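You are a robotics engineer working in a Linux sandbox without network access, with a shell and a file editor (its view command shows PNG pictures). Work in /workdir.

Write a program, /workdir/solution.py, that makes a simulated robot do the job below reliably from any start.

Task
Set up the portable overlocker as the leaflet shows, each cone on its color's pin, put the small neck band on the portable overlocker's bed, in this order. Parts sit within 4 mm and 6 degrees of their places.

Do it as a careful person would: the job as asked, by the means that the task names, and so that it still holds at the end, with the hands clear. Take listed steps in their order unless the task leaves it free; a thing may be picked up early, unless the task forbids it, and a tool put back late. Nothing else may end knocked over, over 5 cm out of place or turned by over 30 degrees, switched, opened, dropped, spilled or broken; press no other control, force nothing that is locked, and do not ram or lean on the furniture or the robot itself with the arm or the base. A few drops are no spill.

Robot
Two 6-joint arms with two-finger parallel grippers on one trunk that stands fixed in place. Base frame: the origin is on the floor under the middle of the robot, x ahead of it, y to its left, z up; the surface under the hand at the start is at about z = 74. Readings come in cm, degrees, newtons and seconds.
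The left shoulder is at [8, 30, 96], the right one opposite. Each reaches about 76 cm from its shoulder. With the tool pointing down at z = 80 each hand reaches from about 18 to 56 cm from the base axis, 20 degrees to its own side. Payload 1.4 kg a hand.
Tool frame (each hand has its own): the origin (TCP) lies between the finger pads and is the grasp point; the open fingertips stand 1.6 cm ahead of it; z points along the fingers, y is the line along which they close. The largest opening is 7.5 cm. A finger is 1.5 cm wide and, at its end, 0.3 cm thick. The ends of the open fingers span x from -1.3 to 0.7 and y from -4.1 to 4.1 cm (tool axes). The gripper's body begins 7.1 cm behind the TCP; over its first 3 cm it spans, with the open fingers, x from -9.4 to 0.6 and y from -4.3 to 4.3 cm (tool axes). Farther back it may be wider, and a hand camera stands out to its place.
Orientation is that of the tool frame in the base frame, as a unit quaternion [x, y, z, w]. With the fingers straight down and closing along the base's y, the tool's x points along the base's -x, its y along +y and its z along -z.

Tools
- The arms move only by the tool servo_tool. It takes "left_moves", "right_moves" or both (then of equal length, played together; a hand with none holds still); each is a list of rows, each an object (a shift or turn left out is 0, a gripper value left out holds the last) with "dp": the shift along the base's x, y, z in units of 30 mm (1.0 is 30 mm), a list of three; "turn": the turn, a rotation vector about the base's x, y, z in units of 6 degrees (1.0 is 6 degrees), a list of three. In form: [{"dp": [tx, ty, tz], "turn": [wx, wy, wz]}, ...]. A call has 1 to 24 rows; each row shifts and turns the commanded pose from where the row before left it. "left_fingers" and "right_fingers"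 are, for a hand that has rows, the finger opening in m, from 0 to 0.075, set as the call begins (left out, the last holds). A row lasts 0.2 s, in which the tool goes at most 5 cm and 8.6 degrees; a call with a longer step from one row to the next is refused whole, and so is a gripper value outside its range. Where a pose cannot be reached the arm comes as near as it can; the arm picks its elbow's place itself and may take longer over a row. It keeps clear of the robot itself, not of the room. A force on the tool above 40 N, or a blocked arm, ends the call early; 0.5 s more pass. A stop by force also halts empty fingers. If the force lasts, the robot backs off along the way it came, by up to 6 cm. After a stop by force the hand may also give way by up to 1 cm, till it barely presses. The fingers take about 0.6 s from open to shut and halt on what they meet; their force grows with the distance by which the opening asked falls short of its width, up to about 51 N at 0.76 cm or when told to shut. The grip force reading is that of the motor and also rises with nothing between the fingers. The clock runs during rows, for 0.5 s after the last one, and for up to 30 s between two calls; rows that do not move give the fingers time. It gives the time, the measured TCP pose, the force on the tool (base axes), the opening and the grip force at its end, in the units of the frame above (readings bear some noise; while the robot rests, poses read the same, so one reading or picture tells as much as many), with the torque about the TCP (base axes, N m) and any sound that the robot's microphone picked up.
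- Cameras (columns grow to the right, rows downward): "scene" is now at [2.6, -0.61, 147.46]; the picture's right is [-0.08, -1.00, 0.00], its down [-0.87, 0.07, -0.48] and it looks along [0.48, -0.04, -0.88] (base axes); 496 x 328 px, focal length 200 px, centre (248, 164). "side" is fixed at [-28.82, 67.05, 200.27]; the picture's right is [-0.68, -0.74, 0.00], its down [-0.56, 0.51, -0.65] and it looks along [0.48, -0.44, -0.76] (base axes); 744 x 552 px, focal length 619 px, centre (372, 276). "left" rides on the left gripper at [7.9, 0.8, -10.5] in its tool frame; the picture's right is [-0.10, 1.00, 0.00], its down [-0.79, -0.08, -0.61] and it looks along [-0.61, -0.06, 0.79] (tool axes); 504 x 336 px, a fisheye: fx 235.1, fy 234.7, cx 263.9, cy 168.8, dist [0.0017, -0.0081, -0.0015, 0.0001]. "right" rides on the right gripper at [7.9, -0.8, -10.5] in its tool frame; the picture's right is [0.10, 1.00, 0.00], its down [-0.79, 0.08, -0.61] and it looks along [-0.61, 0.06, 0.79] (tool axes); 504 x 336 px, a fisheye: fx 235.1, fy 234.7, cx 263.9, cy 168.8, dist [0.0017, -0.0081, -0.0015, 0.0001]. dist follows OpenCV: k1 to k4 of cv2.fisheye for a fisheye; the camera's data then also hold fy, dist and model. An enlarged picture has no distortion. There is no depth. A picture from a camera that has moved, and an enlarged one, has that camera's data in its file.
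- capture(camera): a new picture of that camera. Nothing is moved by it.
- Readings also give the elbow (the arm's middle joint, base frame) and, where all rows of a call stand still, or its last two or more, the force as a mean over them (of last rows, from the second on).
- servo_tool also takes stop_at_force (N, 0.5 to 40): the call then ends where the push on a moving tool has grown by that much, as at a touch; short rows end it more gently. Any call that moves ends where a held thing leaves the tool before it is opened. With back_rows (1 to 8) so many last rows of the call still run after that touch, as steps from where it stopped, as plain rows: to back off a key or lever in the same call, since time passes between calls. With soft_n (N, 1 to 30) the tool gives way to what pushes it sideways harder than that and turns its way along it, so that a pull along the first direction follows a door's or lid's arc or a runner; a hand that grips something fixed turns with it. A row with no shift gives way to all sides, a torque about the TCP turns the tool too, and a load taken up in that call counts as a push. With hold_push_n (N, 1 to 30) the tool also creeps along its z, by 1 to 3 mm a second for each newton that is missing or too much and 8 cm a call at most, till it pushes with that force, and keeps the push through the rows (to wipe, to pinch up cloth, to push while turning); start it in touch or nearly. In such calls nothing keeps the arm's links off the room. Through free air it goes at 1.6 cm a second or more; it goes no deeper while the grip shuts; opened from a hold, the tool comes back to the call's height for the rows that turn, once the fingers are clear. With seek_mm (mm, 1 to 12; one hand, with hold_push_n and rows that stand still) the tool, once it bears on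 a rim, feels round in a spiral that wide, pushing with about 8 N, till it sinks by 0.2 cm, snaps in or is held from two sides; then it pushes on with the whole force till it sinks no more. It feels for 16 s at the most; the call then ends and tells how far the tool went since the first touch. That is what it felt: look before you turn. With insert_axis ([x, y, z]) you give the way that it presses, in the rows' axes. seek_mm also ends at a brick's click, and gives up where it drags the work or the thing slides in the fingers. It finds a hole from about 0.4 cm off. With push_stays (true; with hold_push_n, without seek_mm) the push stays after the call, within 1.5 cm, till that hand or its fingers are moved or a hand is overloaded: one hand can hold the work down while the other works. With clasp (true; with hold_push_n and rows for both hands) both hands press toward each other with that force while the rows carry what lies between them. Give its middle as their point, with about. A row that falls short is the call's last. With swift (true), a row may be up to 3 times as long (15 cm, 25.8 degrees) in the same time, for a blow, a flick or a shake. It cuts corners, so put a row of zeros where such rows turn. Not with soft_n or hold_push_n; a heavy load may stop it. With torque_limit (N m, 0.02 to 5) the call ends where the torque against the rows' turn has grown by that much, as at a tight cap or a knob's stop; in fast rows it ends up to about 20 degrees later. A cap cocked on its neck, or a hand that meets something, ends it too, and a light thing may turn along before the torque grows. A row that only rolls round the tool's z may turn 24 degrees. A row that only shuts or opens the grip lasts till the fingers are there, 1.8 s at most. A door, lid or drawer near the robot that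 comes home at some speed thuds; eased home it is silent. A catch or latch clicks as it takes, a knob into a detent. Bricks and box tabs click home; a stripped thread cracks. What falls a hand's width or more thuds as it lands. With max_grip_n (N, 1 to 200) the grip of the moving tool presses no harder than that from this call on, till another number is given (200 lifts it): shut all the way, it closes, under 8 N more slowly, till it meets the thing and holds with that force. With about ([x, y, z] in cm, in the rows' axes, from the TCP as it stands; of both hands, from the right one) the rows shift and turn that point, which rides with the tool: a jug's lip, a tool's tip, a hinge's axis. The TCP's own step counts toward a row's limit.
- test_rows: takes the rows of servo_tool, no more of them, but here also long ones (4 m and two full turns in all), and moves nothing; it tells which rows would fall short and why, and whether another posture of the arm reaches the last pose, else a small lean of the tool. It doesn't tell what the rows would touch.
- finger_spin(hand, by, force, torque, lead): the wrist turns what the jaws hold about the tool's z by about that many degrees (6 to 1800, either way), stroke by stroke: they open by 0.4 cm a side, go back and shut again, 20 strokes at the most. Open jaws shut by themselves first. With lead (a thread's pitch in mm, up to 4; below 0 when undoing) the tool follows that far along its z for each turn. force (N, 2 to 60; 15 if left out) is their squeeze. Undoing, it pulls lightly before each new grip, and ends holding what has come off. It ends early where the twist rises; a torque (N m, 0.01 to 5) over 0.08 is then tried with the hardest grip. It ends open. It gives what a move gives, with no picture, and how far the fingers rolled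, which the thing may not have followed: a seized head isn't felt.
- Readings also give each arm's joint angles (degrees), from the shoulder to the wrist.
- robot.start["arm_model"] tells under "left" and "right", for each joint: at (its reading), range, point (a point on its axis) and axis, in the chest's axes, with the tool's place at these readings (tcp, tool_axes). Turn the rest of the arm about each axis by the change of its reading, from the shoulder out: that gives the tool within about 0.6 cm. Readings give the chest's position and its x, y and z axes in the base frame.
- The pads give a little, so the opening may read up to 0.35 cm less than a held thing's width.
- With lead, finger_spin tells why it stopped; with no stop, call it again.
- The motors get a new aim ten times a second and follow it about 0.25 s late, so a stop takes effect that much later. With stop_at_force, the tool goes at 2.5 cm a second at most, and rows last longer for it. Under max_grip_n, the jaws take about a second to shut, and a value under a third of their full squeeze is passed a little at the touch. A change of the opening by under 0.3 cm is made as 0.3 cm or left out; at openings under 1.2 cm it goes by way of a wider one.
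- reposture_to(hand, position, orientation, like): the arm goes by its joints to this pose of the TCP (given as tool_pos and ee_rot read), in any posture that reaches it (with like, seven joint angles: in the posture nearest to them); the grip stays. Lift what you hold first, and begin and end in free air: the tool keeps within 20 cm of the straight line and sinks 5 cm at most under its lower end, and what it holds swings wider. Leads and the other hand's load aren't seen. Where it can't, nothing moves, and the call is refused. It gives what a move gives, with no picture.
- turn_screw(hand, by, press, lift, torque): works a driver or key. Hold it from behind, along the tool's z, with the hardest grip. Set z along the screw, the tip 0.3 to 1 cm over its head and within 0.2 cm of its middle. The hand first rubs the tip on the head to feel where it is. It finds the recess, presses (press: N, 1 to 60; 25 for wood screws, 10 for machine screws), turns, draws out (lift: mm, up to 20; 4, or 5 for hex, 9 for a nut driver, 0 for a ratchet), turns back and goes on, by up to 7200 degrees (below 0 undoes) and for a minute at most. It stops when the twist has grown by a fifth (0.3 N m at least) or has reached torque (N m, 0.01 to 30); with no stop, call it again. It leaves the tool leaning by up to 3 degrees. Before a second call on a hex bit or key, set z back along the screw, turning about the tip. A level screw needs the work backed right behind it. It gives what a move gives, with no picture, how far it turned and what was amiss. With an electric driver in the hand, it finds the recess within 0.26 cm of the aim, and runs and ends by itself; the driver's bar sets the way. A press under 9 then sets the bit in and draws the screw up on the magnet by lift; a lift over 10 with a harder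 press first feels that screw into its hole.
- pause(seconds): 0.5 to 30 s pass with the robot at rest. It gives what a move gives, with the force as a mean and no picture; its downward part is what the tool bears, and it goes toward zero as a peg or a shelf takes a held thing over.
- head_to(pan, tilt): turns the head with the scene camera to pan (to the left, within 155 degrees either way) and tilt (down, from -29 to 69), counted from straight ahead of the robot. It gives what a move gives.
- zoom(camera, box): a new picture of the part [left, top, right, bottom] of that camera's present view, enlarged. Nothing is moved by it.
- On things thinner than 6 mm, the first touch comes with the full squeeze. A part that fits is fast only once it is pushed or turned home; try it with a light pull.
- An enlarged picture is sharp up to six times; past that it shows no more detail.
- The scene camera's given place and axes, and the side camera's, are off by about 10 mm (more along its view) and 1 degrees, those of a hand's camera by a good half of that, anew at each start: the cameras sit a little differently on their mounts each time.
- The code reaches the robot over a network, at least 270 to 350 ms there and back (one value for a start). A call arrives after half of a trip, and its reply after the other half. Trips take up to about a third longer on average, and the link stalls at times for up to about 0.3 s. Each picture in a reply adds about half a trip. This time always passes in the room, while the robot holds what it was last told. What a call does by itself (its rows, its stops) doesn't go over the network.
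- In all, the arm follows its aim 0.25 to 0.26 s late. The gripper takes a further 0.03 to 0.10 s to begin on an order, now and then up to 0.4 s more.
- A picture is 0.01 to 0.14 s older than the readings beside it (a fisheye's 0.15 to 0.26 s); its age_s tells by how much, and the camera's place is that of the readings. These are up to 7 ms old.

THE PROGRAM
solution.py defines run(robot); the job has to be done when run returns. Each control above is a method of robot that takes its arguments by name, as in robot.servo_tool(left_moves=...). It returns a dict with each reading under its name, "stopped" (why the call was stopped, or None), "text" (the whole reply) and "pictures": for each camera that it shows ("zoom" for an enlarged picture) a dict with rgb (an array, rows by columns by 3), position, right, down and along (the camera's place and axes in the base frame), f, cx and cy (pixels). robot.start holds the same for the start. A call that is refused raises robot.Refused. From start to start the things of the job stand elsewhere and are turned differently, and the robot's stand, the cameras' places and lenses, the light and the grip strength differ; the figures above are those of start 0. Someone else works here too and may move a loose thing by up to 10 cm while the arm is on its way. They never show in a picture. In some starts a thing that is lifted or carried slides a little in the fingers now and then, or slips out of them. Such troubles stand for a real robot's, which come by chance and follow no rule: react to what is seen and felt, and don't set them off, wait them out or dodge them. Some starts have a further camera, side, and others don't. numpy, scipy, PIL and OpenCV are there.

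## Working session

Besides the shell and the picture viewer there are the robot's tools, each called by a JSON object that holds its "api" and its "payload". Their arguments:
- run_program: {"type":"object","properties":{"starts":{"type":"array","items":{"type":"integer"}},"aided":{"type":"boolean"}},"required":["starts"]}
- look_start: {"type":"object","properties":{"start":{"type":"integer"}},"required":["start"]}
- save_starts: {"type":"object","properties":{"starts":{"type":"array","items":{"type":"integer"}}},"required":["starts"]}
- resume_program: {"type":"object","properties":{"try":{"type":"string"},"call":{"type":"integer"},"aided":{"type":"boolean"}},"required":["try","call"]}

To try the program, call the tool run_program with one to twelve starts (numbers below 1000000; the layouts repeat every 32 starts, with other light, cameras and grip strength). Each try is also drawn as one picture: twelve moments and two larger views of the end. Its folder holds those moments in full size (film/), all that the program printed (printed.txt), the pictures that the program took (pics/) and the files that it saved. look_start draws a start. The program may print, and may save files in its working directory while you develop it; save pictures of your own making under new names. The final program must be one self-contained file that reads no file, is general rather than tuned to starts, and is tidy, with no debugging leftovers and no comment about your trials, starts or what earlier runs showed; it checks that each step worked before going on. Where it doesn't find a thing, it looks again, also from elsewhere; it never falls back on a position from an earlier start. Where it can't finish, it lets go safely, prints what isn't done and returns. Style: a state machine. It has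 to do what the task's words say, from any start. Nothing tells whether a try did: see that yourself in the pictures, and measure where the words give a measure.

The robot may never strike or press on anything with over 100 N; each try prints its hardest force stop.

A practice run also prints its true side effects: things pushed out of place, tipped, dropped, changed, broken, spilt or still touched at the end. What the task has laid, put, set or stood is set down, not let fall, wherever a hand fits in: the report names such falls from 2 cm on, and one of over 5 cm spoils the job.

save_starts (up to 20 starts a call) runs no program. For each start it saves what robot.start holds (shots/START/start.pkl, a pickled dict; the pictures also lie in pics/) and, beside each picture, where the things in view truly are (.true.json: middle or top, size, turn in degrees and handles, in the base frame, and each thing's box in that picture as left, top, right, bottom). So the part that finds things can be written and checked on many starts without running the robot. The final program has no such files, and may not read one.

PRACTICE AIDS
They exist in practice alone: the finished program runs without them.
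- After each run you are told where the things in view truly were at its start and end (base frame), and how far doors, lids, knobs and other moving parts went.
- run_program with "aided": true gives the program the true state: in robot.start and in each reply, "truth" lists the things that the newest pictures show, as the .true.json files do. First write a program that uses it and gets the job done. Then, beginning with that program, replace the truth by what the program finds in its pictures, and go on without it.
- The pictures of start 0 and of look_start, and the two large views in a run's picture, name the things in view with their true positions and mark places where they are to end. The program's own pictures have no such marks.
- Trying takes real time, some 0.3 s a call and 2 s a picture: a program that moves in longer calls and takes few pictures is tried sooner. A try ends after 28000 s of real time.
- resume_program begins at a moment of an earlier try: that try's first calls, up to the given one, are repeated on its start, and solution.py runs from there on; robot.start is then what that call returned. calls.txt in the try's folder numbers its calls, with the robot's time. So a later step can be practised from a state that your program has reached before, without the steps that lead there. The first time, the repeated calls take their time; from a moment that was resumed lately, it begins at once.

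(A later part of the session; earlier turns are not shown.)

```bash
cd /workdir; wc -l src/*.py; cat src/k_skills.py
```

```text
    99 src/a_math.py
   261 src/b_shapes.py
   314 src/c_vision.py
    80 src/d_models.py
   160 src/e_arm.py
   142 src/f_parts.py
   311 src/g_plan.py
   204 src/h_survey.py
   236 src/i_robot.py
   379 src/j_bench.py
   307 src/k_skills.py
   269 src/l_job.py
  2762 total


# --------------------------------------------------------------------------- the skills

RETRY_SHIFTS = 0.14 * np.array([0 * X, 0 * X, -X, Y, X, -Y, -2.2 * X, 2.2 * X])
Witness = Enum('Witness', 'HEAD HAND')  # who looks on from a second side: the scene camera or the other hand's


class Hands(Bench):
    """What the arms can do with the parts."""

    def find_close(self, part, arm, doubt, search):
        if self.refit(part, [self.hand_look(arm)], doubt, search) < (0.26 if part.kind.soft else 0.42):
            if not part.arm:
                self.doubt_place(part)
            raise Setback('the %s is not where it was' % part.name)

    def approach(self, part, arm, grasp, site):
        """Brings the open hand before the part and finds the part from there; tells if it lies as planned."""
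        arm.fingers(grasp.opening, max_grip_n=200)
        self.go(arm, site.tool.shifted(site.way))
        before, tilt = part.pose, 7 if part.kind.round else 1.5
        self.find_close(part, arm, spread(0.3, 2) if part.seen_close else spread((0.6, 0.6, 0.4), (tilt, tilt, 3)), True)
        as_planned = norm(part.middle - before(part.kind.middle)) < 1.2 and norm(before.twist_to(part.pose)[3:]) < 7
        as_planned, part.seen_close = as_planned or part.seen_close, True
        return as_planned

    def close_in(self, part, arm, hold, way, tight=False):
        """Brings the open hand by sight to its hold, a pose in the part's frame."""
        arm.exit = arm.tool
        if not arm.settle((part.pose @ hold).shifted(0.38 * way)):
            raise Setback('the hand did not get to the %s' % part.name)
        self.find_close(part, arm, spread(0.2, 1.5), False)
        tool = part.pose @ hold
        if part.kind.soft:
            tool = tool.shifted(0.6 * Z)
        elif tight:
            tool = self.straddle(arm, tool)
        if not arm.settle(tool):
            raise Setback('the hand met something at the %s' % part.name)

    @staticmethod
    def straddle(arm, tool):
        """Gets the fingers round a part that only just fits: one goes down first and pushes it under the gap."""
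        tip = Pose((0, MAX_OPENING / 2, FINGER_TIP))
        for aside, height, roll in ((0.6, 2.4, 11), (0.6, 0.5, 11), (-0.3, 0.5, 11), (-0.6, 0.5, 0)):
            if arm.glide((tool @ tip @ Pose(aside * Y, spin(roll * X)) @ tip.inv()).shifted(height * Z), 0.6, stop_at_force=GUARD)['stopped']:
                raise Setback('the %s hand met something' % arm.name)
        return tool @ Pose(-0.6 * Y)

    def grip(self, part, arm, grasp, hold):
        """Shuts the fingers on the part, which is then this arm's load; cloth is gathered along the table."""
        if part.kind.soft:
            arm.creep(2.5, 3)
            arm.send([STILL] * 5, 0, hold_push_n=3, insert_axis=[0, 0, -1], max_grip_n=part.kind.squeeze)
            part.pose = (arm.tool @ hold.inv()).shifted(0.5 * Z)
        else:
            arm.fingers(0, max_grip_n=part.kind.squeeze)
        if not grasp.holds(arm.opening):
            arm.fingers(grasp.opening)
            raise Setback('the grasp missed the %s' % part.name)
        centring = (hold.inv()(part.kind.middle) - arm.tool.local(part.middle))[1] * Y
        part.arm, part.grasp, part.grip, part.handled = arm, grasp, (arm.tool.inv() @ part.pose).shifted(centring), True
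        part.ride()

    def release(self, part):
        part.arm.fingers(part.grasp.opening)
        part.arm = part.grasp = part.grip = None
        part.examined = False

    def lift(self, part, height):
        arm = part.arm
        stopped = arm.glide(arm.tool.shifted(height * Z), 0.8)['stopped']
        part.ride()
        if stopped:
            self.release(part)
            raise Setback('the %s did not come up' % part.name)
        arm.exit = None

    def let_go(self, part, arm, way):
        """Opens the hand, if it still holds the part, and draws it back."""
        if part.arm:
            self.release(part)
        arm.exit = arm.tool.shifted(way)
        self.withdraw(arm)

    def withdraw(self, arm):
        """Takes the hand out of close quarters, if it is in any."""
        target, arm.exit = arm.exit, None
        stopped = target and arm.glide(target, 1.2)['stopped']
        if self.load(arm):
            self.load(arm).ride()
        if stopped:
            raise Setback('the %s hand met something as it drew back' % arm.name)

    def see_held(self, part, search=False, from_head=False):
        """Finds with the hand's own camera, and the scene camera if asked, how the part lies in it; cloth is only felt."""
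        arm = part.arm
        if arm.opening < SHUT or part.kind.soft and not part.grasp.holds(arm.opening):
            raise Setback('the %s has slipped out' % part.name)
        pictures = [self.hand_look(arm)]
        if part.kind.soft:
            return
        if from_head:
            pictures.append(self.head_look(part.middle))
        doubt = turned(spread((0.25, 0.08, 0.25), (1.5, 3, 1.5)), arm.tool.R)
        if self.refit(part, pictures, doubt, search, widen=True) < 0.38:
            raise Setback('the %s is not in the hand as it was' % part.name)

    def watcher(self, part, point):
        """A way to find the held part's foot near the point from two sides, with the other hand's camera."""
        arm, postures, places = self.rig.other(part.arm), [], []
        for _ in range(2):
            joints = self.viewpoint(arm, point + np.outer([0.3, 1.2, 2.2], Z), (14, 34), other_sides(point, places), part)
            if joints is not None:
                p, R = arm.true_poses(Posture(arm.side, joints))
                postures.append(joints)
                places.append(Pose(p[0], R[0])(arm.mount.p))
        if not postures:
            return lambda: self.see_held(part)

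        def watch():
            pictures = []
            for joints in sorted(postures, key=lambda posture: travel(posture, arm.joints)):
                if travel(joints, arm.joints) > 1.5:
                    self.travel_to(arm, joints)
                picture = self.hand_look(arm)
                pictures += [picture, arm.close_up(picture, point + 1.5 * Z, 60)]
            pictures += [self.head_look(point + 8 * Z), self.head_look(part.mark)]
            if self.refit(part, pictures, spread((0.45, 0.45, 0.2), 2.5)) < 0.3:
                raise Setback('the %s is not in the hand as it was' % part.name)

        return watch

    @staticmethod
    def tool_for(part, goal, near):
        """The tool pose, close to near in its turn, that puts the held part at the goal."""
        now = near.R @ part.grip.R
        if part.kind.round:
            R = spin_onto(now[:, 2], goal.R[:, 2]) @ now
        else:
            R = max(goal.R @ part.kind.symmetries, key=lambda option: np.trace(option.T @ now))
        return Pose(goal.p, R) @ part.grip.inv()

    def line_up(self, part, goal):
        """Takes the held part to the goal in short steps; as long as the joints keep sliding, they steer it finely."""
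        arm, height = part.arm, part.pose.p[2] - goal.p[2]
        for left in np.linspace(height, 0, int(np.clip(height / 0.28, 1, 4)) + 1)[1:]:
            miss = (part.pose.p - goal.p) * (X + Y)
            target = goal.shifted(left * Z + unit(miss) * min(0.4 * norm(miss), 0.08))
            tool = self.tool_for(part, target, arm.tool)
            if norm(arm.tool.twist_to(tool)[3:]) > 15:
                raise Setback('the %s has turned in the hand' % part.name)
            stopped = arm.glide(tool, stop_at_force=GUARD)['stopped']
            part.ride()
            if stopped or norm(part.pose.p - target.p) > 1.5:
                raise Setback('the %s did not get over its place' % part.name)

    def lower(self, part, goal, push, least):
        """Lowers the held part till it rests or is at the least height over the goal; tells its height."""
        arm = part.arm
        arm.exit = arm.exit or arm.tool
        arm.creep(part.pose.p[2] - goal.p[2] - least, push)
        part.ride()
        return part.pose.p[2] - goal.p[2]

    def put_down(self, part, goal):
        """Lowers the held part onto a level top."""
        self.line_up(part, goal.shifted(2 * Z))
        if self.lower(part, goal, 3, -2.5) > 1.7:
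            raise Setback('the %s meets something on its way down' % part.name)

    def insert(self, part, step, goal):
        """Lines the held part up over its guide and lowers it to its seat; where it meets the rim, it tries again."""
        arm, mouth = part.arm, goal.shifted(step.mouth * Z)
        if step.witness is Witness.HAND:
            look = self.watcher(part, mouth.p)
        else:
            look = partial(self.see_held, part, from_head=step.witness is Witness.HEAD)
        sight_line = upright(0 * Z, heading(part.pose.p - arm.tool(arm.mount.p)))
        for attempt, shift in enumerate(sight_line(RETRY_SHIFTS)):
            if attempt or step.witness:
                look()
            for _ in range(3):
                self.line_up(part, mouth.shifted(shift + 1.2 * Z))
                look()
                if norm((part.pose.p - mouth.p - shift)[:2]) < 0.4 and (goal.inv() @ part.pose).tilt < 2.5:
                    break
            if step.corner is None or goal.tilt > 10 or not self.corner_in(part, mouth.shifted(shift), step.corner, look):
                self.line_up(part, mouth.shifted(shift + 0.3 * Z))
            height = self.lower(part, goal, 3, step.mouth - 2)
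            for push in (6, 11):
                if step.drop + 0.3 < height < step.mouth - 0.9:
                    height = self.lower(part, goal, push, -0.6)
            if height < max(step.drop + 0.42, min(step.mouth - 1.5, 1.8)):
                return
            self.lift(part, step.drop + step.rise - height)
        raise Setback('the %s does not go in' % part.name)

    def corner_in(self, part, mouth, corner, look):
        """Dips a corner of the held part into its tray, draws it against the walls and levels the part, if there is room."""
        arm, side = part.arm, np.sign(corner)
        tipped = Pose(corner, spin(np.cross(Z, side * [5, 11, 0]))) @ Pose(-corner)
        over, inside = Pose(Z - 0.3 * side) @ tipped, Pose(0.4 * side - 0.8 * Z)
        stations = [mouth @ pose for pose in (over, over.shifted(-1.8 * Z), inside @ tipped, inside)]
        tools = [self.tool_for(part, station, arm.tool) for station in stations]
        joints, room = arm.joints_to(np.array([tool.p for tool in tools]), np.array([tool.R for tool in tools]))
        if room.min() < 1 or arm.clearance(joints, arm.opening, self.obstacles(arm, part)).min() < 0:
            return False
        arm.exit = arm.tool
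        for station in stations:
            if arm.glide(self.tool_for(part, station, arm.tool), 0.3, stop_at_force=GUARD)['stopped']:
                raise Setback('the %s is caught on its way in' % part.name)
            part.ride()
            if station is stations[0]:
                look()
        return True

    def drop_in(self, part, goal):
        """Opens the hand over the seat; a part that stays up on its guide is gripped again before it can topple."""
        arm, grasp = part.arm, part.grasp
        self.release(part)
        part.pose = Pose((part.pose.p + goal.p) / 2, part.pose.R)
        quality = self.refit(part, [self.hand_look(arm), self.head_look(part.middle)], spread((0.3, 0.3, 0.7), (3, 3, 1)))
        if quality > 0.5 and part.pose.p[2] > goal.p[2] + 0.8:
            self.grip(part, arm, grasp, part.pose.inv() @ arm.tool)
            raise Setback('the %s has not dropped into its seat' % part.name)

    def tip_in(self, part, goal):
        """Lets a part that leans on its end down along the opening finger, and draws it against that end of its seat."""
        arm = part.arm
        self.release(part)
        part.pose = goal
        arm.glide(arm.tool.shifted(1.5 * unit((arm.tool.p - goal.p) * (X + Y))), 0.3)

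    def see_lean(self, part, foot, witness=None):
        """How far a part leans within the play that its foot has, as its lower end and its bar's ends show; 0 if unclear."""
        pictures = [self.hand_look(witness) if witness else self.head_look(foot + 3 * Z)]
        pictures += [self.head_look(part.pose(part.kind.mark + end * X)) for end in (-10, 10)]
        part.pose = Pose(foot, part.pose.R)
        quality = self.refit(part, pictures, spread(0.08 if witness else (0.4, 0.4, 0.03), 2), pivot=foot)
        return part.pose.tilt if quality > 0.55 and part.pose.tilt < 4.5 else 0

    def plumb(self, part, foot, witness=None):
        """Swings the held part about its foot till it is plumb."""
        for _ in range(4):
            if self.see_lean(part, foot, witness) < 0.35:
                break
            righting = spin(1.1 * spin_of(spin_onto(part.pose.R[:, 2], Z)))
            part.arm.glide(Pose(foot, righting) @ Pose(-foot) @ part.arm.tool, 0.15, stop_at_force=GUARD / 2)
            part.ride()

    def stand_plumb(self, part, foot):
        """Lets go of a tall part with play in its seat so that it stays plumb; one that sinks aside is gripped again."""
        arm, witness, grasp, hold = part.arm, self.rig.other(part.arm), part.grasp, None
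        for _ in range(5):
            if hold:
                arm.glide(part.pose @ hold, 0.3, stop_at_force=GUARD / 2)
                self.grip(part, arm, grasp, hold)
            self.plumb(part, foot, witness)
            hold = part.grip.inv()
            self.release(part)
            if self.see_lean(part, foot, witness) < 0.7:
                return

    def draw_out(self, part, way):
        """Draws a part plumb out of its stand; if the stand clings to its grey foot, both are put down again."""
        self.plumb(part, part.pose.p)
        start = part.pose
        self.lift(part, part.kind.lift)
        picture = self.head_look(part.pose.p)
        across = unit(np.cross(part.pose.p - picture.pose.p, Z))
        points = part.pose.p + np.outer(np.linspace(0.8, 2.2, 8), Z) + np.linspace(-1.2, 1.2, 9)[:, None, None] * across
        tint = Picture.sample(picture.image, picture.project(points)) / self.rig.view.white
        if (np.ptp(tint, axis=2) < 0.3 * tint.max(2)).mean(1).max() < 0.4:
            self.lower(part, start, 3, -0.5)
            self.block = Body(part.kind.stand, part.pose)
            self.let_go(part, part.arm, way)
            raise Setback('the %s sticks in its stand' % part.name)

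    def check_seat(self, part, arm, goal):
        """Whether the part is seen to sit at the goal; in doubt it is looked at again from elsewhere."""
        picture, seen = self.hand_look(arm), False
        for width in (1, 2, 4):
            if picture:
                doubt = width ** 2 * spread((0.25, 0.25, 0.4), 2)
                seen = self.refit(part, [picture, self.head_look(part.mark)], doubt) > 0.52
            if seen and part.sits_at(goal):
                return True
            picture = width < 4 and self.look_at(part.pose(part.kind.skin[:12]), (20, 36), without=part)
        if not seen:
            for arm in self.rig.arms:
                self.park(arm)
            part.lose()
        return False

    def check_cloth(self, part, arm):
        """Whether the cloth lies on the bed, where it makes a patch of its size that is darker than the white top."""
        self.park(arm)
        x, y = np.meshgrid(np.arange(-15.5, -4.4, 0.25), np.arange(-26, -7.9, 0.25))
        points = self.machine.pose(np.dstack([x, y, 0 * x + BED_TOP + 0.2]))
        picture = self.head_look(points.mean((0, 1)))
        shade = Picture.sample(picture.value, picture.project(points))
        area = (shade < 0.86 * np.percentile(shade, 90)).sum() * 0.25 ** 2
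        if area < 0.68 * np.prod(np.ptp(part.kind.skin, axis=0)[:2]):
            part.lose()
        return part.pose is not None
```

```bash
cd /workdir; cat src/l_job.py
```

```text
# --------------------------------------------------------------------------- the job

class Step:
    """A part of this kind goes to its seat, a pose in the machine's frame.

    It meets its guide mouth above the seat, and is let go at most drop above the seat.
    A witness helps where the hand's own camera cannot tell well enough where the part is.
    With a corner it goes in with that one first.
    Where no hand can bring it in level, it may go in at one of its leans, which are poses in the seat's frame.
    """

    def __init__(self, name, kind, seat, mouth, drop=0.0, witness=None, corner=None, leans=()):
        self.name, self.kind, self.seat, self.corner = name, kind, seat, corner
        self.mouth, self.drop, self.witness, self.leans = mouth, drop, witness, [Pose(), *leans]
        self.rise = mouth - drop + 1.8  # so far over where it is let go, the part is clear of its guide
        self.part, self.setbacks = None, 0


def leaflet():
    """The stages of the job in their order; within a stage the order is free."""
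    holder, far_corner = holder_kind(), np.array([5.2, -1.95, 0])
    on_end = [Pose(4.2 * end * X, spin(40 * end * Y)) @ Pose(-5.2 * end * X) for end in (1, -1)]
    return [
        [Step('bed extension', extension_kind(), upright((-13.1, -17, BASE_TOP), 90), 1.4, 1.4, Witness.HEAD)],
        [Step('trim catcher', catcher_kind(), Pose((9.74, -29.74, 1.2)), 1.05, 0.0, Witness.HEAD, far_corner, on_end)],
        [Step('cone holder', holder, Pose((x, 0, PLATE_TOP)), 7.5) for x in PINS.values()],
        [Step(colour + ' cone', cone_kind(colour), Pose((x, 0, 3.9)), 7.1) for colour, x in PINS.items()],
        [Step('thread tree', tree_kind(), Pose((0, 0, PLATE_TOP)), 3.2, witness=Witness.HAND)],
        [Step('neck band', band_kind(), upright((-10.6, -17, BED_TOP), 90), 3.0)]]


State = Enum('State', 'START SURVEY CALIBRATE EXAMINE PLAN SEARCH APPROACH GRASP CARRY SEAT SET_DOWN HAND_OVER '
                      'CHECK RECOVER PUT_AWAY GIVE_UP END')
SETBACKS_A_STEP = 10


class Job:
    """The state machine; each state has a method that does its work and returns the next state."""

    def __init__(self, robot):
        self.robot, self.stages = robot, leaflet()
        self.steps = [step for stage in self.stages for step in stage]
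        self.hands = Hands(robot, [Part(step.name, step.kind) for step in self.steps])
        self.arms = self.hands.rig.arms
        self.step, self.part, self.leg, self.hold, self.lean = self.steps[0], None, None, None, Pose()
        self.setbacks_in_hand = 0

    def run(self):
        state = State.START
        while state is not State.END:
            try:
                state = getattr(self, state.name.lower())()
            except (Setback, self.robot.Refused) as trouble:
                print('setback:', trouble)
                self.step.setbacks += 1
                state = State.RECOVER if self.step.setbacks < SETBACKS_A_STEP + 5 else State.END
        undone = [step.name for step in self.steps if not step.part]
        print('not done: ' + ', '.join(undone) if undone else 'all done')

    @property
    def goal(self):
        return self.hands.machine.pose @ self.step.seat

    @property
    def held(self):
        return next((part for part in self.hands.parts if part.arm), None)

    def start(self):
        for arm in self.arms:
            self.hands.unfold(arm)
        return State.SURVEY

    def survey(self):
        if not self.hands.machine:
            pan, tilt = HEAD_POSES[self.step.setbacks % len(HEAD_POSES)]
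            self.hands.rig.call('head_to', pan=pan, tilt=tilt)
        for arm in self.arms:
            self.hands.park(arm)
        self.hands.survey(self.step.part is not None)
        if all(step.part for step in self.steps):
            return State.END
        return State.PLAN if all(arm.calibrated for arm in self.arms) else State.CALIBRATE

    def calibrate(self):
        for arm in self.arms[::-1]:
            if not arm.calibrated:
                self.hands.calibrate(arm)
                self.hands.park(arm)
        return State.PLAN

    def plan(self):
        """Chooses the next step of the present stage, a part for it, and the first leg of its way."""
        hands = self.hands
        if self.step.setbacks > SETBACKS_A_STEP + 1 and not self.step.part:
            raise Setback('the %s has taken too many attempts' % self.step.name)
        for self.part in hands.parts:
            if self.part.pose and self.part.ambiguous and not self.held:
                return State.EXAMINE
        steps = next(todo for stage in self.stages for todo in [[step for step in stage if not step.part]] if todo)
        busy = [self.held] if self.held else [part for part in hands.parts if part.seen_close and part.pose and not part.seat]
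        for self.lean, hands.heaps_yield, self.step in product(steps[0].leans, (False, True), steps):
            parts = [part for part in busy or hands.parts if part.kind is self.step.kind and part.pose and not part.seat]
            for self.part in sorted(parts, key=lambda part: -part.pose.p[0]):
                self.leg = self.planner().plan(hands.table_stops(self.part), hands.air_stops(self.part))
                if self.leg:
                    return State.CARRY if self.part.arm else State.APPROACH
        for self.step, self.part in product(steps, hands.parts):
            if self.part.kind is self.step.kind and not self.part.pose and not busy:
                return State.SEARCH
        self.step = steps[0]
        for part in hands.parts:
            if part.kind is self.step.kind and part.pose and not (part.seat or part.arm) and part.score < SURE:
                hands.doubt_place(part)
        raise Setback('no way to bring the %s to its place' % self.step.name)

    def planner(self):
        part, step = self.part, self.step
        held = part.arm and Hold(part.arm, part.grasp.at(part.grip.inv()), None, 0.0)
        return Planner(self.arms, part.kind, part.pose, self.goal.shifted(step.drop * Z) @ self.lean, step.rise,
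                       self.hands.scenery(part), held)

    def search(self):
        if not self.hands.search(self.part):
            self.step.setbacks += 3
            raise Setback('the %s is nowhere to be seen' % self.part.name)
        return State.PLAN

    def examine(self):
        self.hands.examine(self.part)
        return State.SURVEY

    def approach(self):
        hands, part, leg = self.hands, self.part, self.leg
        hands.park(hands.rig.other(leg.arm))
        self.hold = part.pose.inv() @ leg.pick.tool
        as_planned = hands.approach(part, leg.arm, leg.grasp, leg.pick)
        return State.CHECK if part.sits_at(self.goal) else State.GRASP if as_planned else State.PLAN

    def grasp(self):
        hands, part, leg = self.hands, self.part, self.leg
        hands.close_in(part, leg.arm, self.hold, leg.pick.way, leg.grasp.opening < leg.grasp.width + 0.5)
        hands.grip(part, leg.arm, leg.grasp, self.hold)
        self.setbacks_in_hand = 0
        if part.kind.stand:
            hands.draw_out(part, leg.pick.way)
        else:
            hands.lift(part, part.kind.lift)
        hands.see_held(part, search=True)
        return State.CARRY

    def carry(self):
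        hands, part, leg = self.hands, self.part, self.leg
        hands.park(hands.rig.other(leg.arm))
        rise = self.step.rise if leg.final else 0 if leg.taker else part.kind.lift
        hands.bring(part, hands.tool_for(part, leg.target.shifted(rise * Z), leg.place.tool))
        hands.see_held(part, search=True)
        if leg.final:
            return State.SEAT
        self.step.setbacks += 1
        return State.HAND_OVER if leg.taker else State.SET_DOWN

    def seat(self):
        hands, part = self.hands, self.part
        if part.kind.soft:
            hands.put_down(part, self.goal)
        else:
            hands.insert(part, self.step, self.goal @ self.lean)
        if self.step.drop:
            hands.drop_in(part, self.goal)
        elif self.lean.tilt > 10:
            hands.tip_in(part, self.goal)
        elif part.kind.stand:
            hands.stand_plumb(part, self.goal.p)
        hands.let_go(part, self.leg.arm, self.leg.place.way)
        return State.CHECK

    def check(self):
        """Looks whether the part is in its place; one that is not will be taken anew."""
        hands, part = self.hands, self.part
        part.seen_close, part.score = False, 0.0
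        if not (hands.check_cloth(part, self.leg.arm) if part.kind.soft else hands.check_seat(part, self.leg.arm, self.goal)):
            raise Setback('the %s is not in its place' % part.name)
        self.step.part, part.seat, part.pose = part, self.step.seat, self.goal
        for arm in self.arms:
            arm.disfavour = 0.0
        return State.SURVEY

    def set_down(self):
        self.hands.put_down(self.part, self.leg.target)
        self.hands.let_go(self.part, self.leg.arm, self.leg.place.way)
        self.part.pose = self.part.kind.settled(self.part.pose)
        if not self.part.kind.boxy:
            self.part.lose()
        return State.SURVEY

    def hand_over(self):
        hands, part, giver, taker = self.hands, self.part, self.leg.arm, self.leg.taker
        hold, opening = self.leg.target.inv() @ taker.site.tool, part.grasp.opening
        if not part.kind.round and (part.pose.R.T @ self.leg.target.R)[0, 0] < 0:
            hold = Pose(R=spin(180 * Z)) @ hold
        part.seen_close = False
        hands.approach(part, taker.arm, taker.grasp, taker.site)
        hands.close_in(part, taker.arm, hold, taker.site.way)
        hands.grip(part, taker.arm, taker.grasp, hold)
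        giver.fingers(opening)
        giver.exit, taker.arm.exit = giver.tool.shifted(self.leg.place.way), None
        hands.withdraw(giver)
        hands.see_held(part, search=True)
        hands.park(giver)
        return State.PLAN

    def recover(self):
        """Takes stock after a setback: a part that fell is lost, and one that keeps making trouble is put away."""
        if self.held:
            self.hands.rig.call('pause', seconds=1.0)
            if self.held.arm.opening < SHUT:
                self.held.lose()
        for arm in sorted(self.arms, key=lambda arm: self.hands.load(arm) is not None):
            self.hands.withdraw(arm)
        if self.leg:
            self.leg.grasp.cost += 0.3
            self.leg.arm.disfavour += 0.15
        self.setbacks_in_hand += 1
        spent = self.step.setbacks >= SETBACKS_A_STEP
        if self.held and (spent or self.setbacks_in_hand > 1) and self.step.setbacks < SETBACKS_A_STEP + 2:
            return State.PUT_AWAY
        if spent or not self.held:
            return State.GIVE_UP if spent else State.SURVEY
        self.hands.see_held(self.held, search=True)
        return State.PLAN

    def put_away(self):
        """Sets the held part down on the table, or back into its stand, so that it can be taken anew."""
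        hands, part = self.hands, self.held
        self.part = part
        hands.park(hands.rig.other(part.arm))
        in_stand = [hands.block.pose] if part.kind.stand else []
        for stop in in_stand + sorted(hands.table_stops(part), key=lambda stop: stop.tilt // 10):
            planner = self.planner()
            site = best_site(part.arm, part.kind, planner.held.grasp, stop, part.kind.lift,
                             [body for body in planner.obstacles if body is not hands.block or stop not in in_stand], True)
            if site:
                hands.go(part.arm, site.tool.shifted(part.kind.lift * Z))
                if stop in in_stand:
                    hands.insert(part, self.step, stop)
                else:
                    hands.put_down(part, stop)
                arm = part.arm
                hands.let_go(part, arm, site.way)
                hands.park(arm)
                part.lose()
                return State.RECOVER
        raise Setback('no place to put the %s down' % part.name)

    def give_up(self):
        """Lowers what is still held till it rests, lets go, and takes the arms away."""
        part = self.held
        if part:
            part.arm.creep(min(part.pose(part.kind.skin)[:, 2]) - TABLE_TOP, 2)
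            self.hands.let_go(part, part.arm, APPROACH * unit(Z - part.arm.tool.R[:, 2]))
        for arm in self.arms:
            self.hands.park(arm)
        return State.END


def run(robot):
    Job(robot).run()
```

```bash
cd /workdir; cat src/j_bench.py
```

```text
# --------------------------------------------------------------------------- what is known of the bench

PARKED = np.array([0, -20, 61, 69, 0, 0.0])
HEAD_POSES = ((0, 55), (20, 50), (-20, 50))
SURE = 0.6  # the likeness from which on a sighting is trusted
FIELD = [(x, y, z) for x, z in ((17, TABLE_TOP), (80, TABLE_TOP), (66, TABLE_TOP + 29)) for y in (-80, 80)]


def other_sides(point, places):
    """A taste for near viewpoints that show the point aslant, and from other sides than these places do."""
    def taste(joints, eyes):
        views = unit(eyes - point)
        alike = sum(ramp(views @ unit(place - point), 0.6, 0.95) for place in places)
        return 6 * alike + 2 * ramp(views[:, 2], 0.6, 0.95) + np.linalg.norm(eyes - point, axis=1) / 12
    return taste


class Part:
    """A thing of the job: loose, in an arm's hand at its grip, or in its seat on the machine."""

    def __init__(self, name, kind):
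        self.name, self.kind, self.pose = name, kind, None
        self.arm = self.grasp = self.grip = self.seat = None
        self.score, self.seen_close, self.last_pose = 0.0, False, None
        self.handled = self.ambiguous = self.examined = False

    def lose(self):
        self.last_pose = self.pose or self.last_pose
        self.pose = self.arm = self.grasp = self.grip = self.seat = None
        self.examined = False

    @property
    def body(self):
        return self.kind.body.at(self.pose)

    @property
    def middle(self):
        return self.pose(self.kind.middle)

    @property
    def mark(self):
        return self.pose(self.kind.mark)

    def ride(self):
        """Moves the part to where the hand has it now."""
        self.pose = self.arm.tool @ self.grip

    def sits_at(self, goal):
        """Whether the part, as it was last seen, is at the goal with all its feet down."""
        kind = self.kind
        miss, feet = goal.local(self.middle) - kind.middle, kind.skin[kind.skin[:, 2] < 1]
        turn = max(self.pose.tilt, 0 if kind.round else abs(wrap(self.pose.yaw - goal.yaw, 180)))
        rises = (goal.local(self.pose(feet)) - feet)[:, 2]
        return norm(miss[:2]) < 0.45 + 0.03 * kind.middle[2] and turn < 6 and max(abs(rises.max()), np.ptp(rises)) < 0.67


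class Bench:
    """The table with all on it, as the cameras show it."""

    def __init__(self, robot, parts):
        self.rig, self.parts = Rig(robot), parts
        self.machine = self.table = self.block = None
        self.heaps, self.low_heaps, self.bare = [], [], None
        self.room = Body([Box((0, 130), (-130, 130), (60, TABLE_TOP)), Box((-9, 15.5), (-45, 45), (60, 84)),
                          Lathe(-5.5, 0, [(4.5, 80), (4.5, 160)])])
        self.generator = np.random.default_rng(0)
        self.heaps_yield = False
        self.dead_ends = 0  # searches for a way that have failed in a row
        self.orderly = None  # the impression of the last survey before the step in hand
        self.mistakes = []  # kinds and places of faint sightings that a close look did not bear out

    def things(self, without=None):
        """The parts and the tree's block."""
        bodies = [part.body for part in self.parts if part.pose and part is not without]
        in_block = self.block and without and without.pose and norm(without.pose.p[:2] - self.block.pose.p[:2]) < 1.5
        return bodies + ([self.block] if self.block and not in_block else [])

    def scenery(self, without=None):
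        heaps = self.low_heaps if self.heaps_yield else self.heaps
        return [self.room, *([self.machine] if self.machine else []), *self.things(without), *heaps]

    def obstacles(self, arm, without=None):
        other = self.rig.other(arm)
        return self.scenery(without) + [other.body(other.joints, other.opening)]

    def load(self, arm):
        return next((part for part in self.parts if part.arm is arm), None)

    # ----- moving through free space

    def travel_to(self, arm, joints, speed=3.2):
        """Takes the arm round all obstacles to a posture."""
        held = self.load(arm)
        course = Course(arm, arm.joints, joints, arm.opening, self.obstacles(arm, held), held and held.grip(held.kind.skin))
        path = course.find(self.generator, PATH_MARGIN / (1 + self.dead_ends)) if course.end_gaps[1] > -0.3 else None
        self.dead_ends = self.dead_ends + 1 if path is None else 0
        if path is None:
            raise Setback('no free way for the %s arm' % arm.name)
        arrived = arm.follow(path, speed)
        if held:
            held.ride()
        if not arrived:
            raise Setback('the %s arm did not arrive' % arm.name)

    def go(self, arm, tool):
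        self.travel_to(arm, arm.posture_for(tool))

    def bring(self, part, tool):
        """Carries the part to a tool pose or, where it would pass close by something, to a roomier spot beside that."""
        arm, shifts = part.arm, np.vstack([0 * X, 1.3 * about(2, np.arange(0, 360, 45)) @ X])
        arm.posture_for(tool)
        joints, room = arm.joints_to(tool.p + shifts, np.tile(tool.R, (len(shifts), 1, 1)))
        gaps = np.minimum(arm.clearance(joints, arm.opening, self.obstacles(arm, part), part.grip(part.kind.skin)), 1.5)
        gaps[1:] -= np.where(room[1:] > 4, 0.55, np.inf)
        self.travel_to(arm, joints[gaps.argmax()])

    def unfold(self, arm):
        """Draws the hand back and up before anything is known of the table."""
        arm.fingers(3.0)
        foot = arm_base(arm.side) * [1, 1, 0]
        arm.glide(Pose(foot + 24 * unit((arm.tool.p - foot) * [1, 1, 0]) + max(arm.tool.p[2], 91) * Z, arm.tool.R), 2.5)
        arm.glide(arm.tool.shifted(12 * Z), 2.5)
        if not arm.follow([arm.joints, np.r_[arm.joints[0], PARKED[1:]], PARKED], 3.2):
            raise Setback('the %s arm did not get clear of the table' % arm.name)

    def park(self, arm):
        if travel(arm.joints, PARKED) > 3:
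            self.travel_to(arm, PARKED)

    # ----- the scene camera

    def survey(self, between_steps):
        """Finds the machine, the loose parts and what else is on the table."""
        picture = self.rig.panorama(FIELD)
        self.locate_machine(picture)
        if self.table is None:
            self.table = table_in(picture)
            (_, far), (right, left) = self.table
            self.room = Body(self.room.shapes + [Box((-60, 130), (right - 30, right), (0, 200)),
                                                 Box((30, 130), (left + 5, left + 30), (0, 200)),
                                                 Box((far, far + 30), (-130, 130), (0, 200)),
                                                 Box((far - 25, far), (-130, 130), (119, 200))])
        for part in self.parts:
            if part.pose and not (part.seat or part.arm or part.examined):
                score, pose = sight(picture, part.kind, part.pose, [self.machine, *self.things(part)])
                part.seen_close = False
                if score < max(0.65 * part.score, 0.3):
                    part.lose()
                elif norm(pose(part.kind.middle) - part.middle) > 0.8:
                    part.pose = pose
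        impression = Impression(picture)
        self.locate_lost(picture, self.orderly and impression.changes(self.orderly))
        if self.orderly is None or between_steps:
            self.orderly = impression
        area = self.unexplained(picture)
        blobs = clutter_in(picture, self.table, area)
        self.heaps, self.low_heaps = ([heap_over(picture, pixels, slope) for pixels in blobs] for slope in (2.2, 0.5))
        fallen = [part.body for part in self.parts if part.pose and part.kind.boxy and part.handled and not part.seat]
        self.bare = BareTable(picture, self.table, area, np.any([picture.silhouette(body, 9) for body in fallen], axis=0))
        return picture

    def locate_machine(self, picture):
        """Finds the machine; the first time, its standing level on the table tells how the camera sits."""
        body = self.machine or Body(machine_shapes())
        fit = self.machine and fit_pose(body, [picture], spread(0.3, 0.4), self.things(), body.pose(MACHINE_MIDDLE), False)
        if not fit or fit.quality < 0.6:
            fit = find_machine(picture, body)
            if not fit or fit.quality < 0.45:
                raise Setback('the overlocker is not in sight')
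            fit = fit_pose(body.at(fit.pose), [picture], spread(0.7, 1), pivot=fit.pose(MACHINE_MIDDLE), search=False)
        level = upright(np.r_[fit.pose(MACHINE_MIDDLE)[:2], TABLE_TOP + MACHINE_MIDDLE[2]], fit.pose.yaw) @ Pose(-MACHINE_MIDDLE)
        if not self.machine:
            picture.pose = level @ fit.pose.inv() @ picture.pose
            self.rig.askew = picture.given.inv() @ picture.pose
        if not self.machine or norm(level.p - body.pose.p) > 0.4 or abs(wrap(level.yaw - body.pose.yaw)) > 0.8:
            self.machine = body.at(level)
        for part in self.parts:
            if part.seat:
                part.pose = self.machine.pose @ part.seat

    def head_look(self, point):
        """A close-up of the scene camera, placed by the machine in it as far as that shows."""
        picture = self.rig.close_up(point)
        fit = fit_pose(self.machine, [picture], spread(0.1, 0.15), self.things(), point, False)
        if fit.quality > 0.4:
            picture.pose = self.machine.pose @ fit.pose.inv() @ picture.pose
        return picture

    def unexplained(self, picture, without=None):
        known = [self.machine, *self.things(without), *picture.blockers]
        return ~np.any([picture.silhouette(body, 3) for body in known], axis=0)

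    def locate_lost(self, picture, changed=None):
        """Searches what is unexplained or changed in the picture for the parts whose places are not known."""
        for kind in dict.fromkeys(part.kind for part in self.parts if not part.pose):
            lost = [part for part in self.parts if part.kind is kind and not part.pose]
            fallen, area = any(part.handled for part in lost), self.unexplained(picture)
            found = sightings(picture, kind, self.table, area if changed is None else area | changed,
                              [self.machine, *self.things()], len(lost), fallen)
            if fallen and changed is not None:
                found = [(score * (1 if changed[picture.silhouette(kind.body.at(pose))].sum() > 50 else 0.6), pose) for score, pose in found]
            for score, pose in sorted(found, key=lambda result: -result[0]):
                taken = [part.middle for part in self.parts if part.pose]
                taken += [place for other, place in self.mistakes if other is kind and score < SURE]
                if lost and score > 0.33 and all(norm(pose(kind.middle) - place) > 3 for place in taken):
                    part = lost.pop()
                    part.pose, part.score, part.seen_close, part.ambiguous = pose, score, False, kind.boxy and part.handled
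                    if kind.stand and pose.tilt < 10 and pose.p[2] < TABLE_TOP + 2:
                        self.block = Body(kind.stand, pose)

    def doubt_place(self, part):
        """Forgets where a part was thought to be, after a close look did not show it there."""
        if part.score < SURE:
            self.mistakes.append((part.kind, part.middle))
        part.lose()

    # ----- the hands' cameras

    def viewpoint(self, arm, points, distances, taste=None, without=None):
        """A posture from which the arm's camera sees the points from such a distance, or None."""
        draw, count = self.generator, 2000
        R = about(2, draw.uniform(-130, 130, count)) @ about(1, -draw.uniform(0, 85, count)) @ POINTING_DOWN
        R = R @ about(2, draw.normal(0, 20, count))
        eyes = points.mean(0) - draw.uniform(*distances, (count, 1)) * (R @ arm.mount.R @ unit([0, -0.33, 1]))
        joints, room = arm.joints_to(eyes - R @ arm.mount.p, R)
        eyes, joints = eyes[room > 10], joints[room > 10]
        costs = travel(joints, arm.joints) / 60 + (joints[:, 4] / 80) ** 2 + (taste(joints, eyes) if taste else 0)
        best, order = (np.inf, None), np.argsort(costs)[:300]
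        if len(order):
            order = order[arm.clearance(joints[order], arm.opening, self.obstacles(arm)) >= FAR - 0.01]
        blockers = self.obstacles(arm, without)[1:]
        for k in order[:60]:
            if costs[k] < best[0]:
                hidden = np.any([body.hides(points, eyes[k]) for body in blockers], axis=0).mean()
                if hidden < 0.7 and costs[k] + 5 * hidden < best[0]:
                    best = costs[k] + 5 * hidden, joints[k]
        return best[1]

    def hand_look(self, arm):
        """A picture of the hand's camera, placed by the machine in it as far as that shows; a surprise takes a second one."""
        expected, known, held = arm.tool, (arm.errors, arm.doubt), self.load(arm)
        for _ in range(2):
            arm.errors, arm.doubt = known
            picture = arm.picture()
            arm.learn(picture, self.machine, self.things())
            if norm(arm.tool.p - expected.p) < 0.45:
                break
        if held:
            held.ride()
        return picture

    def look_at(self, points, distances, taste=None, without=None):
        """A picture of the points from a free hand that is brought there for it, or None."""
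        for arm in sorted(self.rig.arms, key=lambda arm: -arm.side * points[:, 1].mean()):
            if not self.load(arm):
                self.park(self.rig.other(arm))
                joints = self.viewpoint(arm, points, distances, taste, without)
                if joints is not None:
                    self.travel_to(arm, joints)
                    return self.hand_look(arm)
        return None

    def search(self, part):
        """Looks down on the table piece by piece, from where the part was last; tells if it turned up."""
        lost = [other for other in self.parts if other.kind is part.kind and not other.pose]
        start = part.last_pose.p if part.last_pose else self.machine.pose.p + 20 * X
        rows = np.arange(self.table[0, 0] + 9, self.table[0, 0] + 50, 17)
        spots = np.array(list(product(rows, np.linspace(*self.table[1] + [12, -12], 6), [TABLE_TOP + 3])))
        for spot in sorted(spots, key=lambda spot: norm(spot - start)):
            points = spot + 6 * np.array([X, Y, -X, -Y])
            picture = self.look_at(points, (28, 42), lambda joints, eyes: -4 * unit(eyes - spot)[:, 2])
            if picture:
                self.locate_lost(picture)
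            if any(other.pose for other in lost):
                return True
        return False

    def examine(self, part):
        """Finds from several sides how a fallen box lies, since one view of it may deceive."""
        kind, spot, others = part.kind, part.middle, [self.machine, *self.things(part)]
        pictures, guesses = [self.head_look(spot)], [part.pose]
        for _ in range(2):
            taste = other_sides(spot, [picture.pose.p for picture in pictures])
            picture = self.look_at(part.pose(kind.skin[:12]), (30, 42), taste, part)
            if picture:
                pictures.append(picture)
                found = sightings(picture, kind, self.table, self.unexplained(picture, part), others, 2, True)
                guesses += [pose for _, pose in found if norm(pose(kind.middle) - spot) < 15][:3]

        def fitted(pose):
            pose = fit_pose(kind.body.at(pose), pictures, spread(1.2, 6), others, pose(kind.middle)).pose
            fits = (fit_pose(kind.body.at(pose), [picture], spread(0.4, 1), others, pose(kind.middle)) for picture in pictures)
            return np.mean([fit.quality for fit in fits]), pose

        pose = max(map(fitted, guesses), key=lambda result: result[0])[1]
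        quality, part.pose = max((fitted(kind.rolled(pose, angle)) for angle in range(0, 360, 90)), key=lambda result: result[0])
        if quality < 0.4:
            self.doubt_place(part)
            raise Setback('the %s cannot be made out' % part.name)
        if kind.holed:
            self.find_underside(part)
        part.ambiguous, part.examined, part.score = False, True, 0.0

    def find_underside(self, part):
        """Looks at the top or the underside of a holed part, and turns its pose over if that is the other one."""
        axis, spot = part.pose.R[:, 2], part.middle
        picture = self.look_at(part.pose(part.kind.skin[:12]), (24, 38), lambda joints, eyes: -8 * abs(unit(eyes - spot) @ axis), part)
        picture = picture or self.head_look(spot)
        facing = part.kind.rolled(part.pose, 180 * ((picture.pose.p - spot) @ axis > 0))
        part.pose = facing if shows_holes(picture, facing) else part.kind.rolled(facing, 180)

    def calibrate(self, arm):
        """Finds the camera's mount and colour cast, then the arm's errors, from a few views of the machine."""
        marks = self.machine.pose([(x, 0, PLATE_TOP + 1) for x in (-12.2, -5.2, 5.2)] + [(-7, y, BED_TOP + 1) for y in (-10, -22)])

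        def novelty(joints, eyes):
            modes = Posture(arm.side, joints).error_modes()
            return -1.5 * np.log(np.einsum('nij,jk,nik->n', modes, arm.doubt, modes)) + 3 * ramp(eyes[:, 2], 112, 100)

        mounts, whites, good = [], [], 0
        arm.fingers(3.0)
        for view in range(11):
            joints = self.viewpoint(arm, marks, (30, 44 + 2 * view), novelty)
            if joints is None:
                continue
            self.travel_to(arm, joints)
            picture = arm.picture()
            whites.append(picture.white)
            if len(mounts) < 3:
                mounts.append(arm.find_mount(picture))
                arm.mount = max(mounts, key=lambda m: m[0])[1]
                arm.place(picture)
            good += arm.learn(picture, self.machine, self.things()) > 0.5
            if good == 6:
                arm.white, arm.calibrated = np.median(whites, 0), True
                return
        raise Setback('the %s camera does not find the machine' % arm.name)

    def refit(self, part, pictures, covariance, search=True, widen=False, pivot=None):
        """Fits a part to the pictures, if asked with wider doubt while the fit is poor; tells how well its outline agreed."""
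        covariance, others = part.kind.unspun(covariance, part.pose), [self.machine, *self.things(part)]
        fit = fit_pose(part.body, pictures, covariance, others, part.middle if pivot is None else pivot, search, True)
        for width, poor in ((3, 0.65), (7, 0.45)):
            if widen and fit.quality < poor:
                wider = fit_pose(part.body, pictures, width ** 2 * covariance, others, part.middle, True, True)
                if wider.quality > fit.quality + 0.1 and wider.agreed > fit.agreed:
                    fit = wider
        if fit.quality > 0.25:
            part.pose = upright(fit.pose.p, fit.pose.yaw) if part.kind.soft else fit.pose
            if part.arm:
                part.grip = part.arm.tool.inv() @ part.pose
        return fit.quality

    def table_stops(self, part):
        """Poses in which the part may be put down on bare table near where it is."""
        kind, stops = part.kind, []
        for rest in kind.rests + kind.leans if kind.round or part.pose.tilt > 45 else kind.rests[:1]:
            girth = norm(np.sort(np.ptp(rest(kind.skin), axis=0))[1:]) / 2
            for R in kind.turnings(rest, 30):
                outline, margin = (np.zeros((1, 3)), girth + 1.5) if kind.round else ((kind.skin - kind.middle) @ R.T, 1.5)
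                stops += [Pose(point + rest.p - R @ kind.middle * (X + Y), R) for point in self.bare.spots(outline, margin, part.middle)]
        return [] if kind.stand else stops

    def air_stops(self, part):
        """Poses in free air between the arms, where one may hand the part to the other."""
        kind, stops = part.kind, []
        for x, y, R in product((27, 34), (-20, -8, 4, 16), kind.turnings(kind.rests[0], 30)):
            poses = (Pose((x, y, TABLE_TOP + height) - R @ kind.middle, R) for height in (23, 29, 35))
            stops += islice((pose for pose in poses if self.room_for(part, pose) >= FAR), 1)
        return stops

    def room_for(self, part, pose):
        """How far the part at this pose would be from all else."""
        gaps = np.full(len(part.kind.skin), FAR)
        for body in self.scenery(part):
            body.limit(pose(part.kind.skin), gaps)
        return gaps.min()
```

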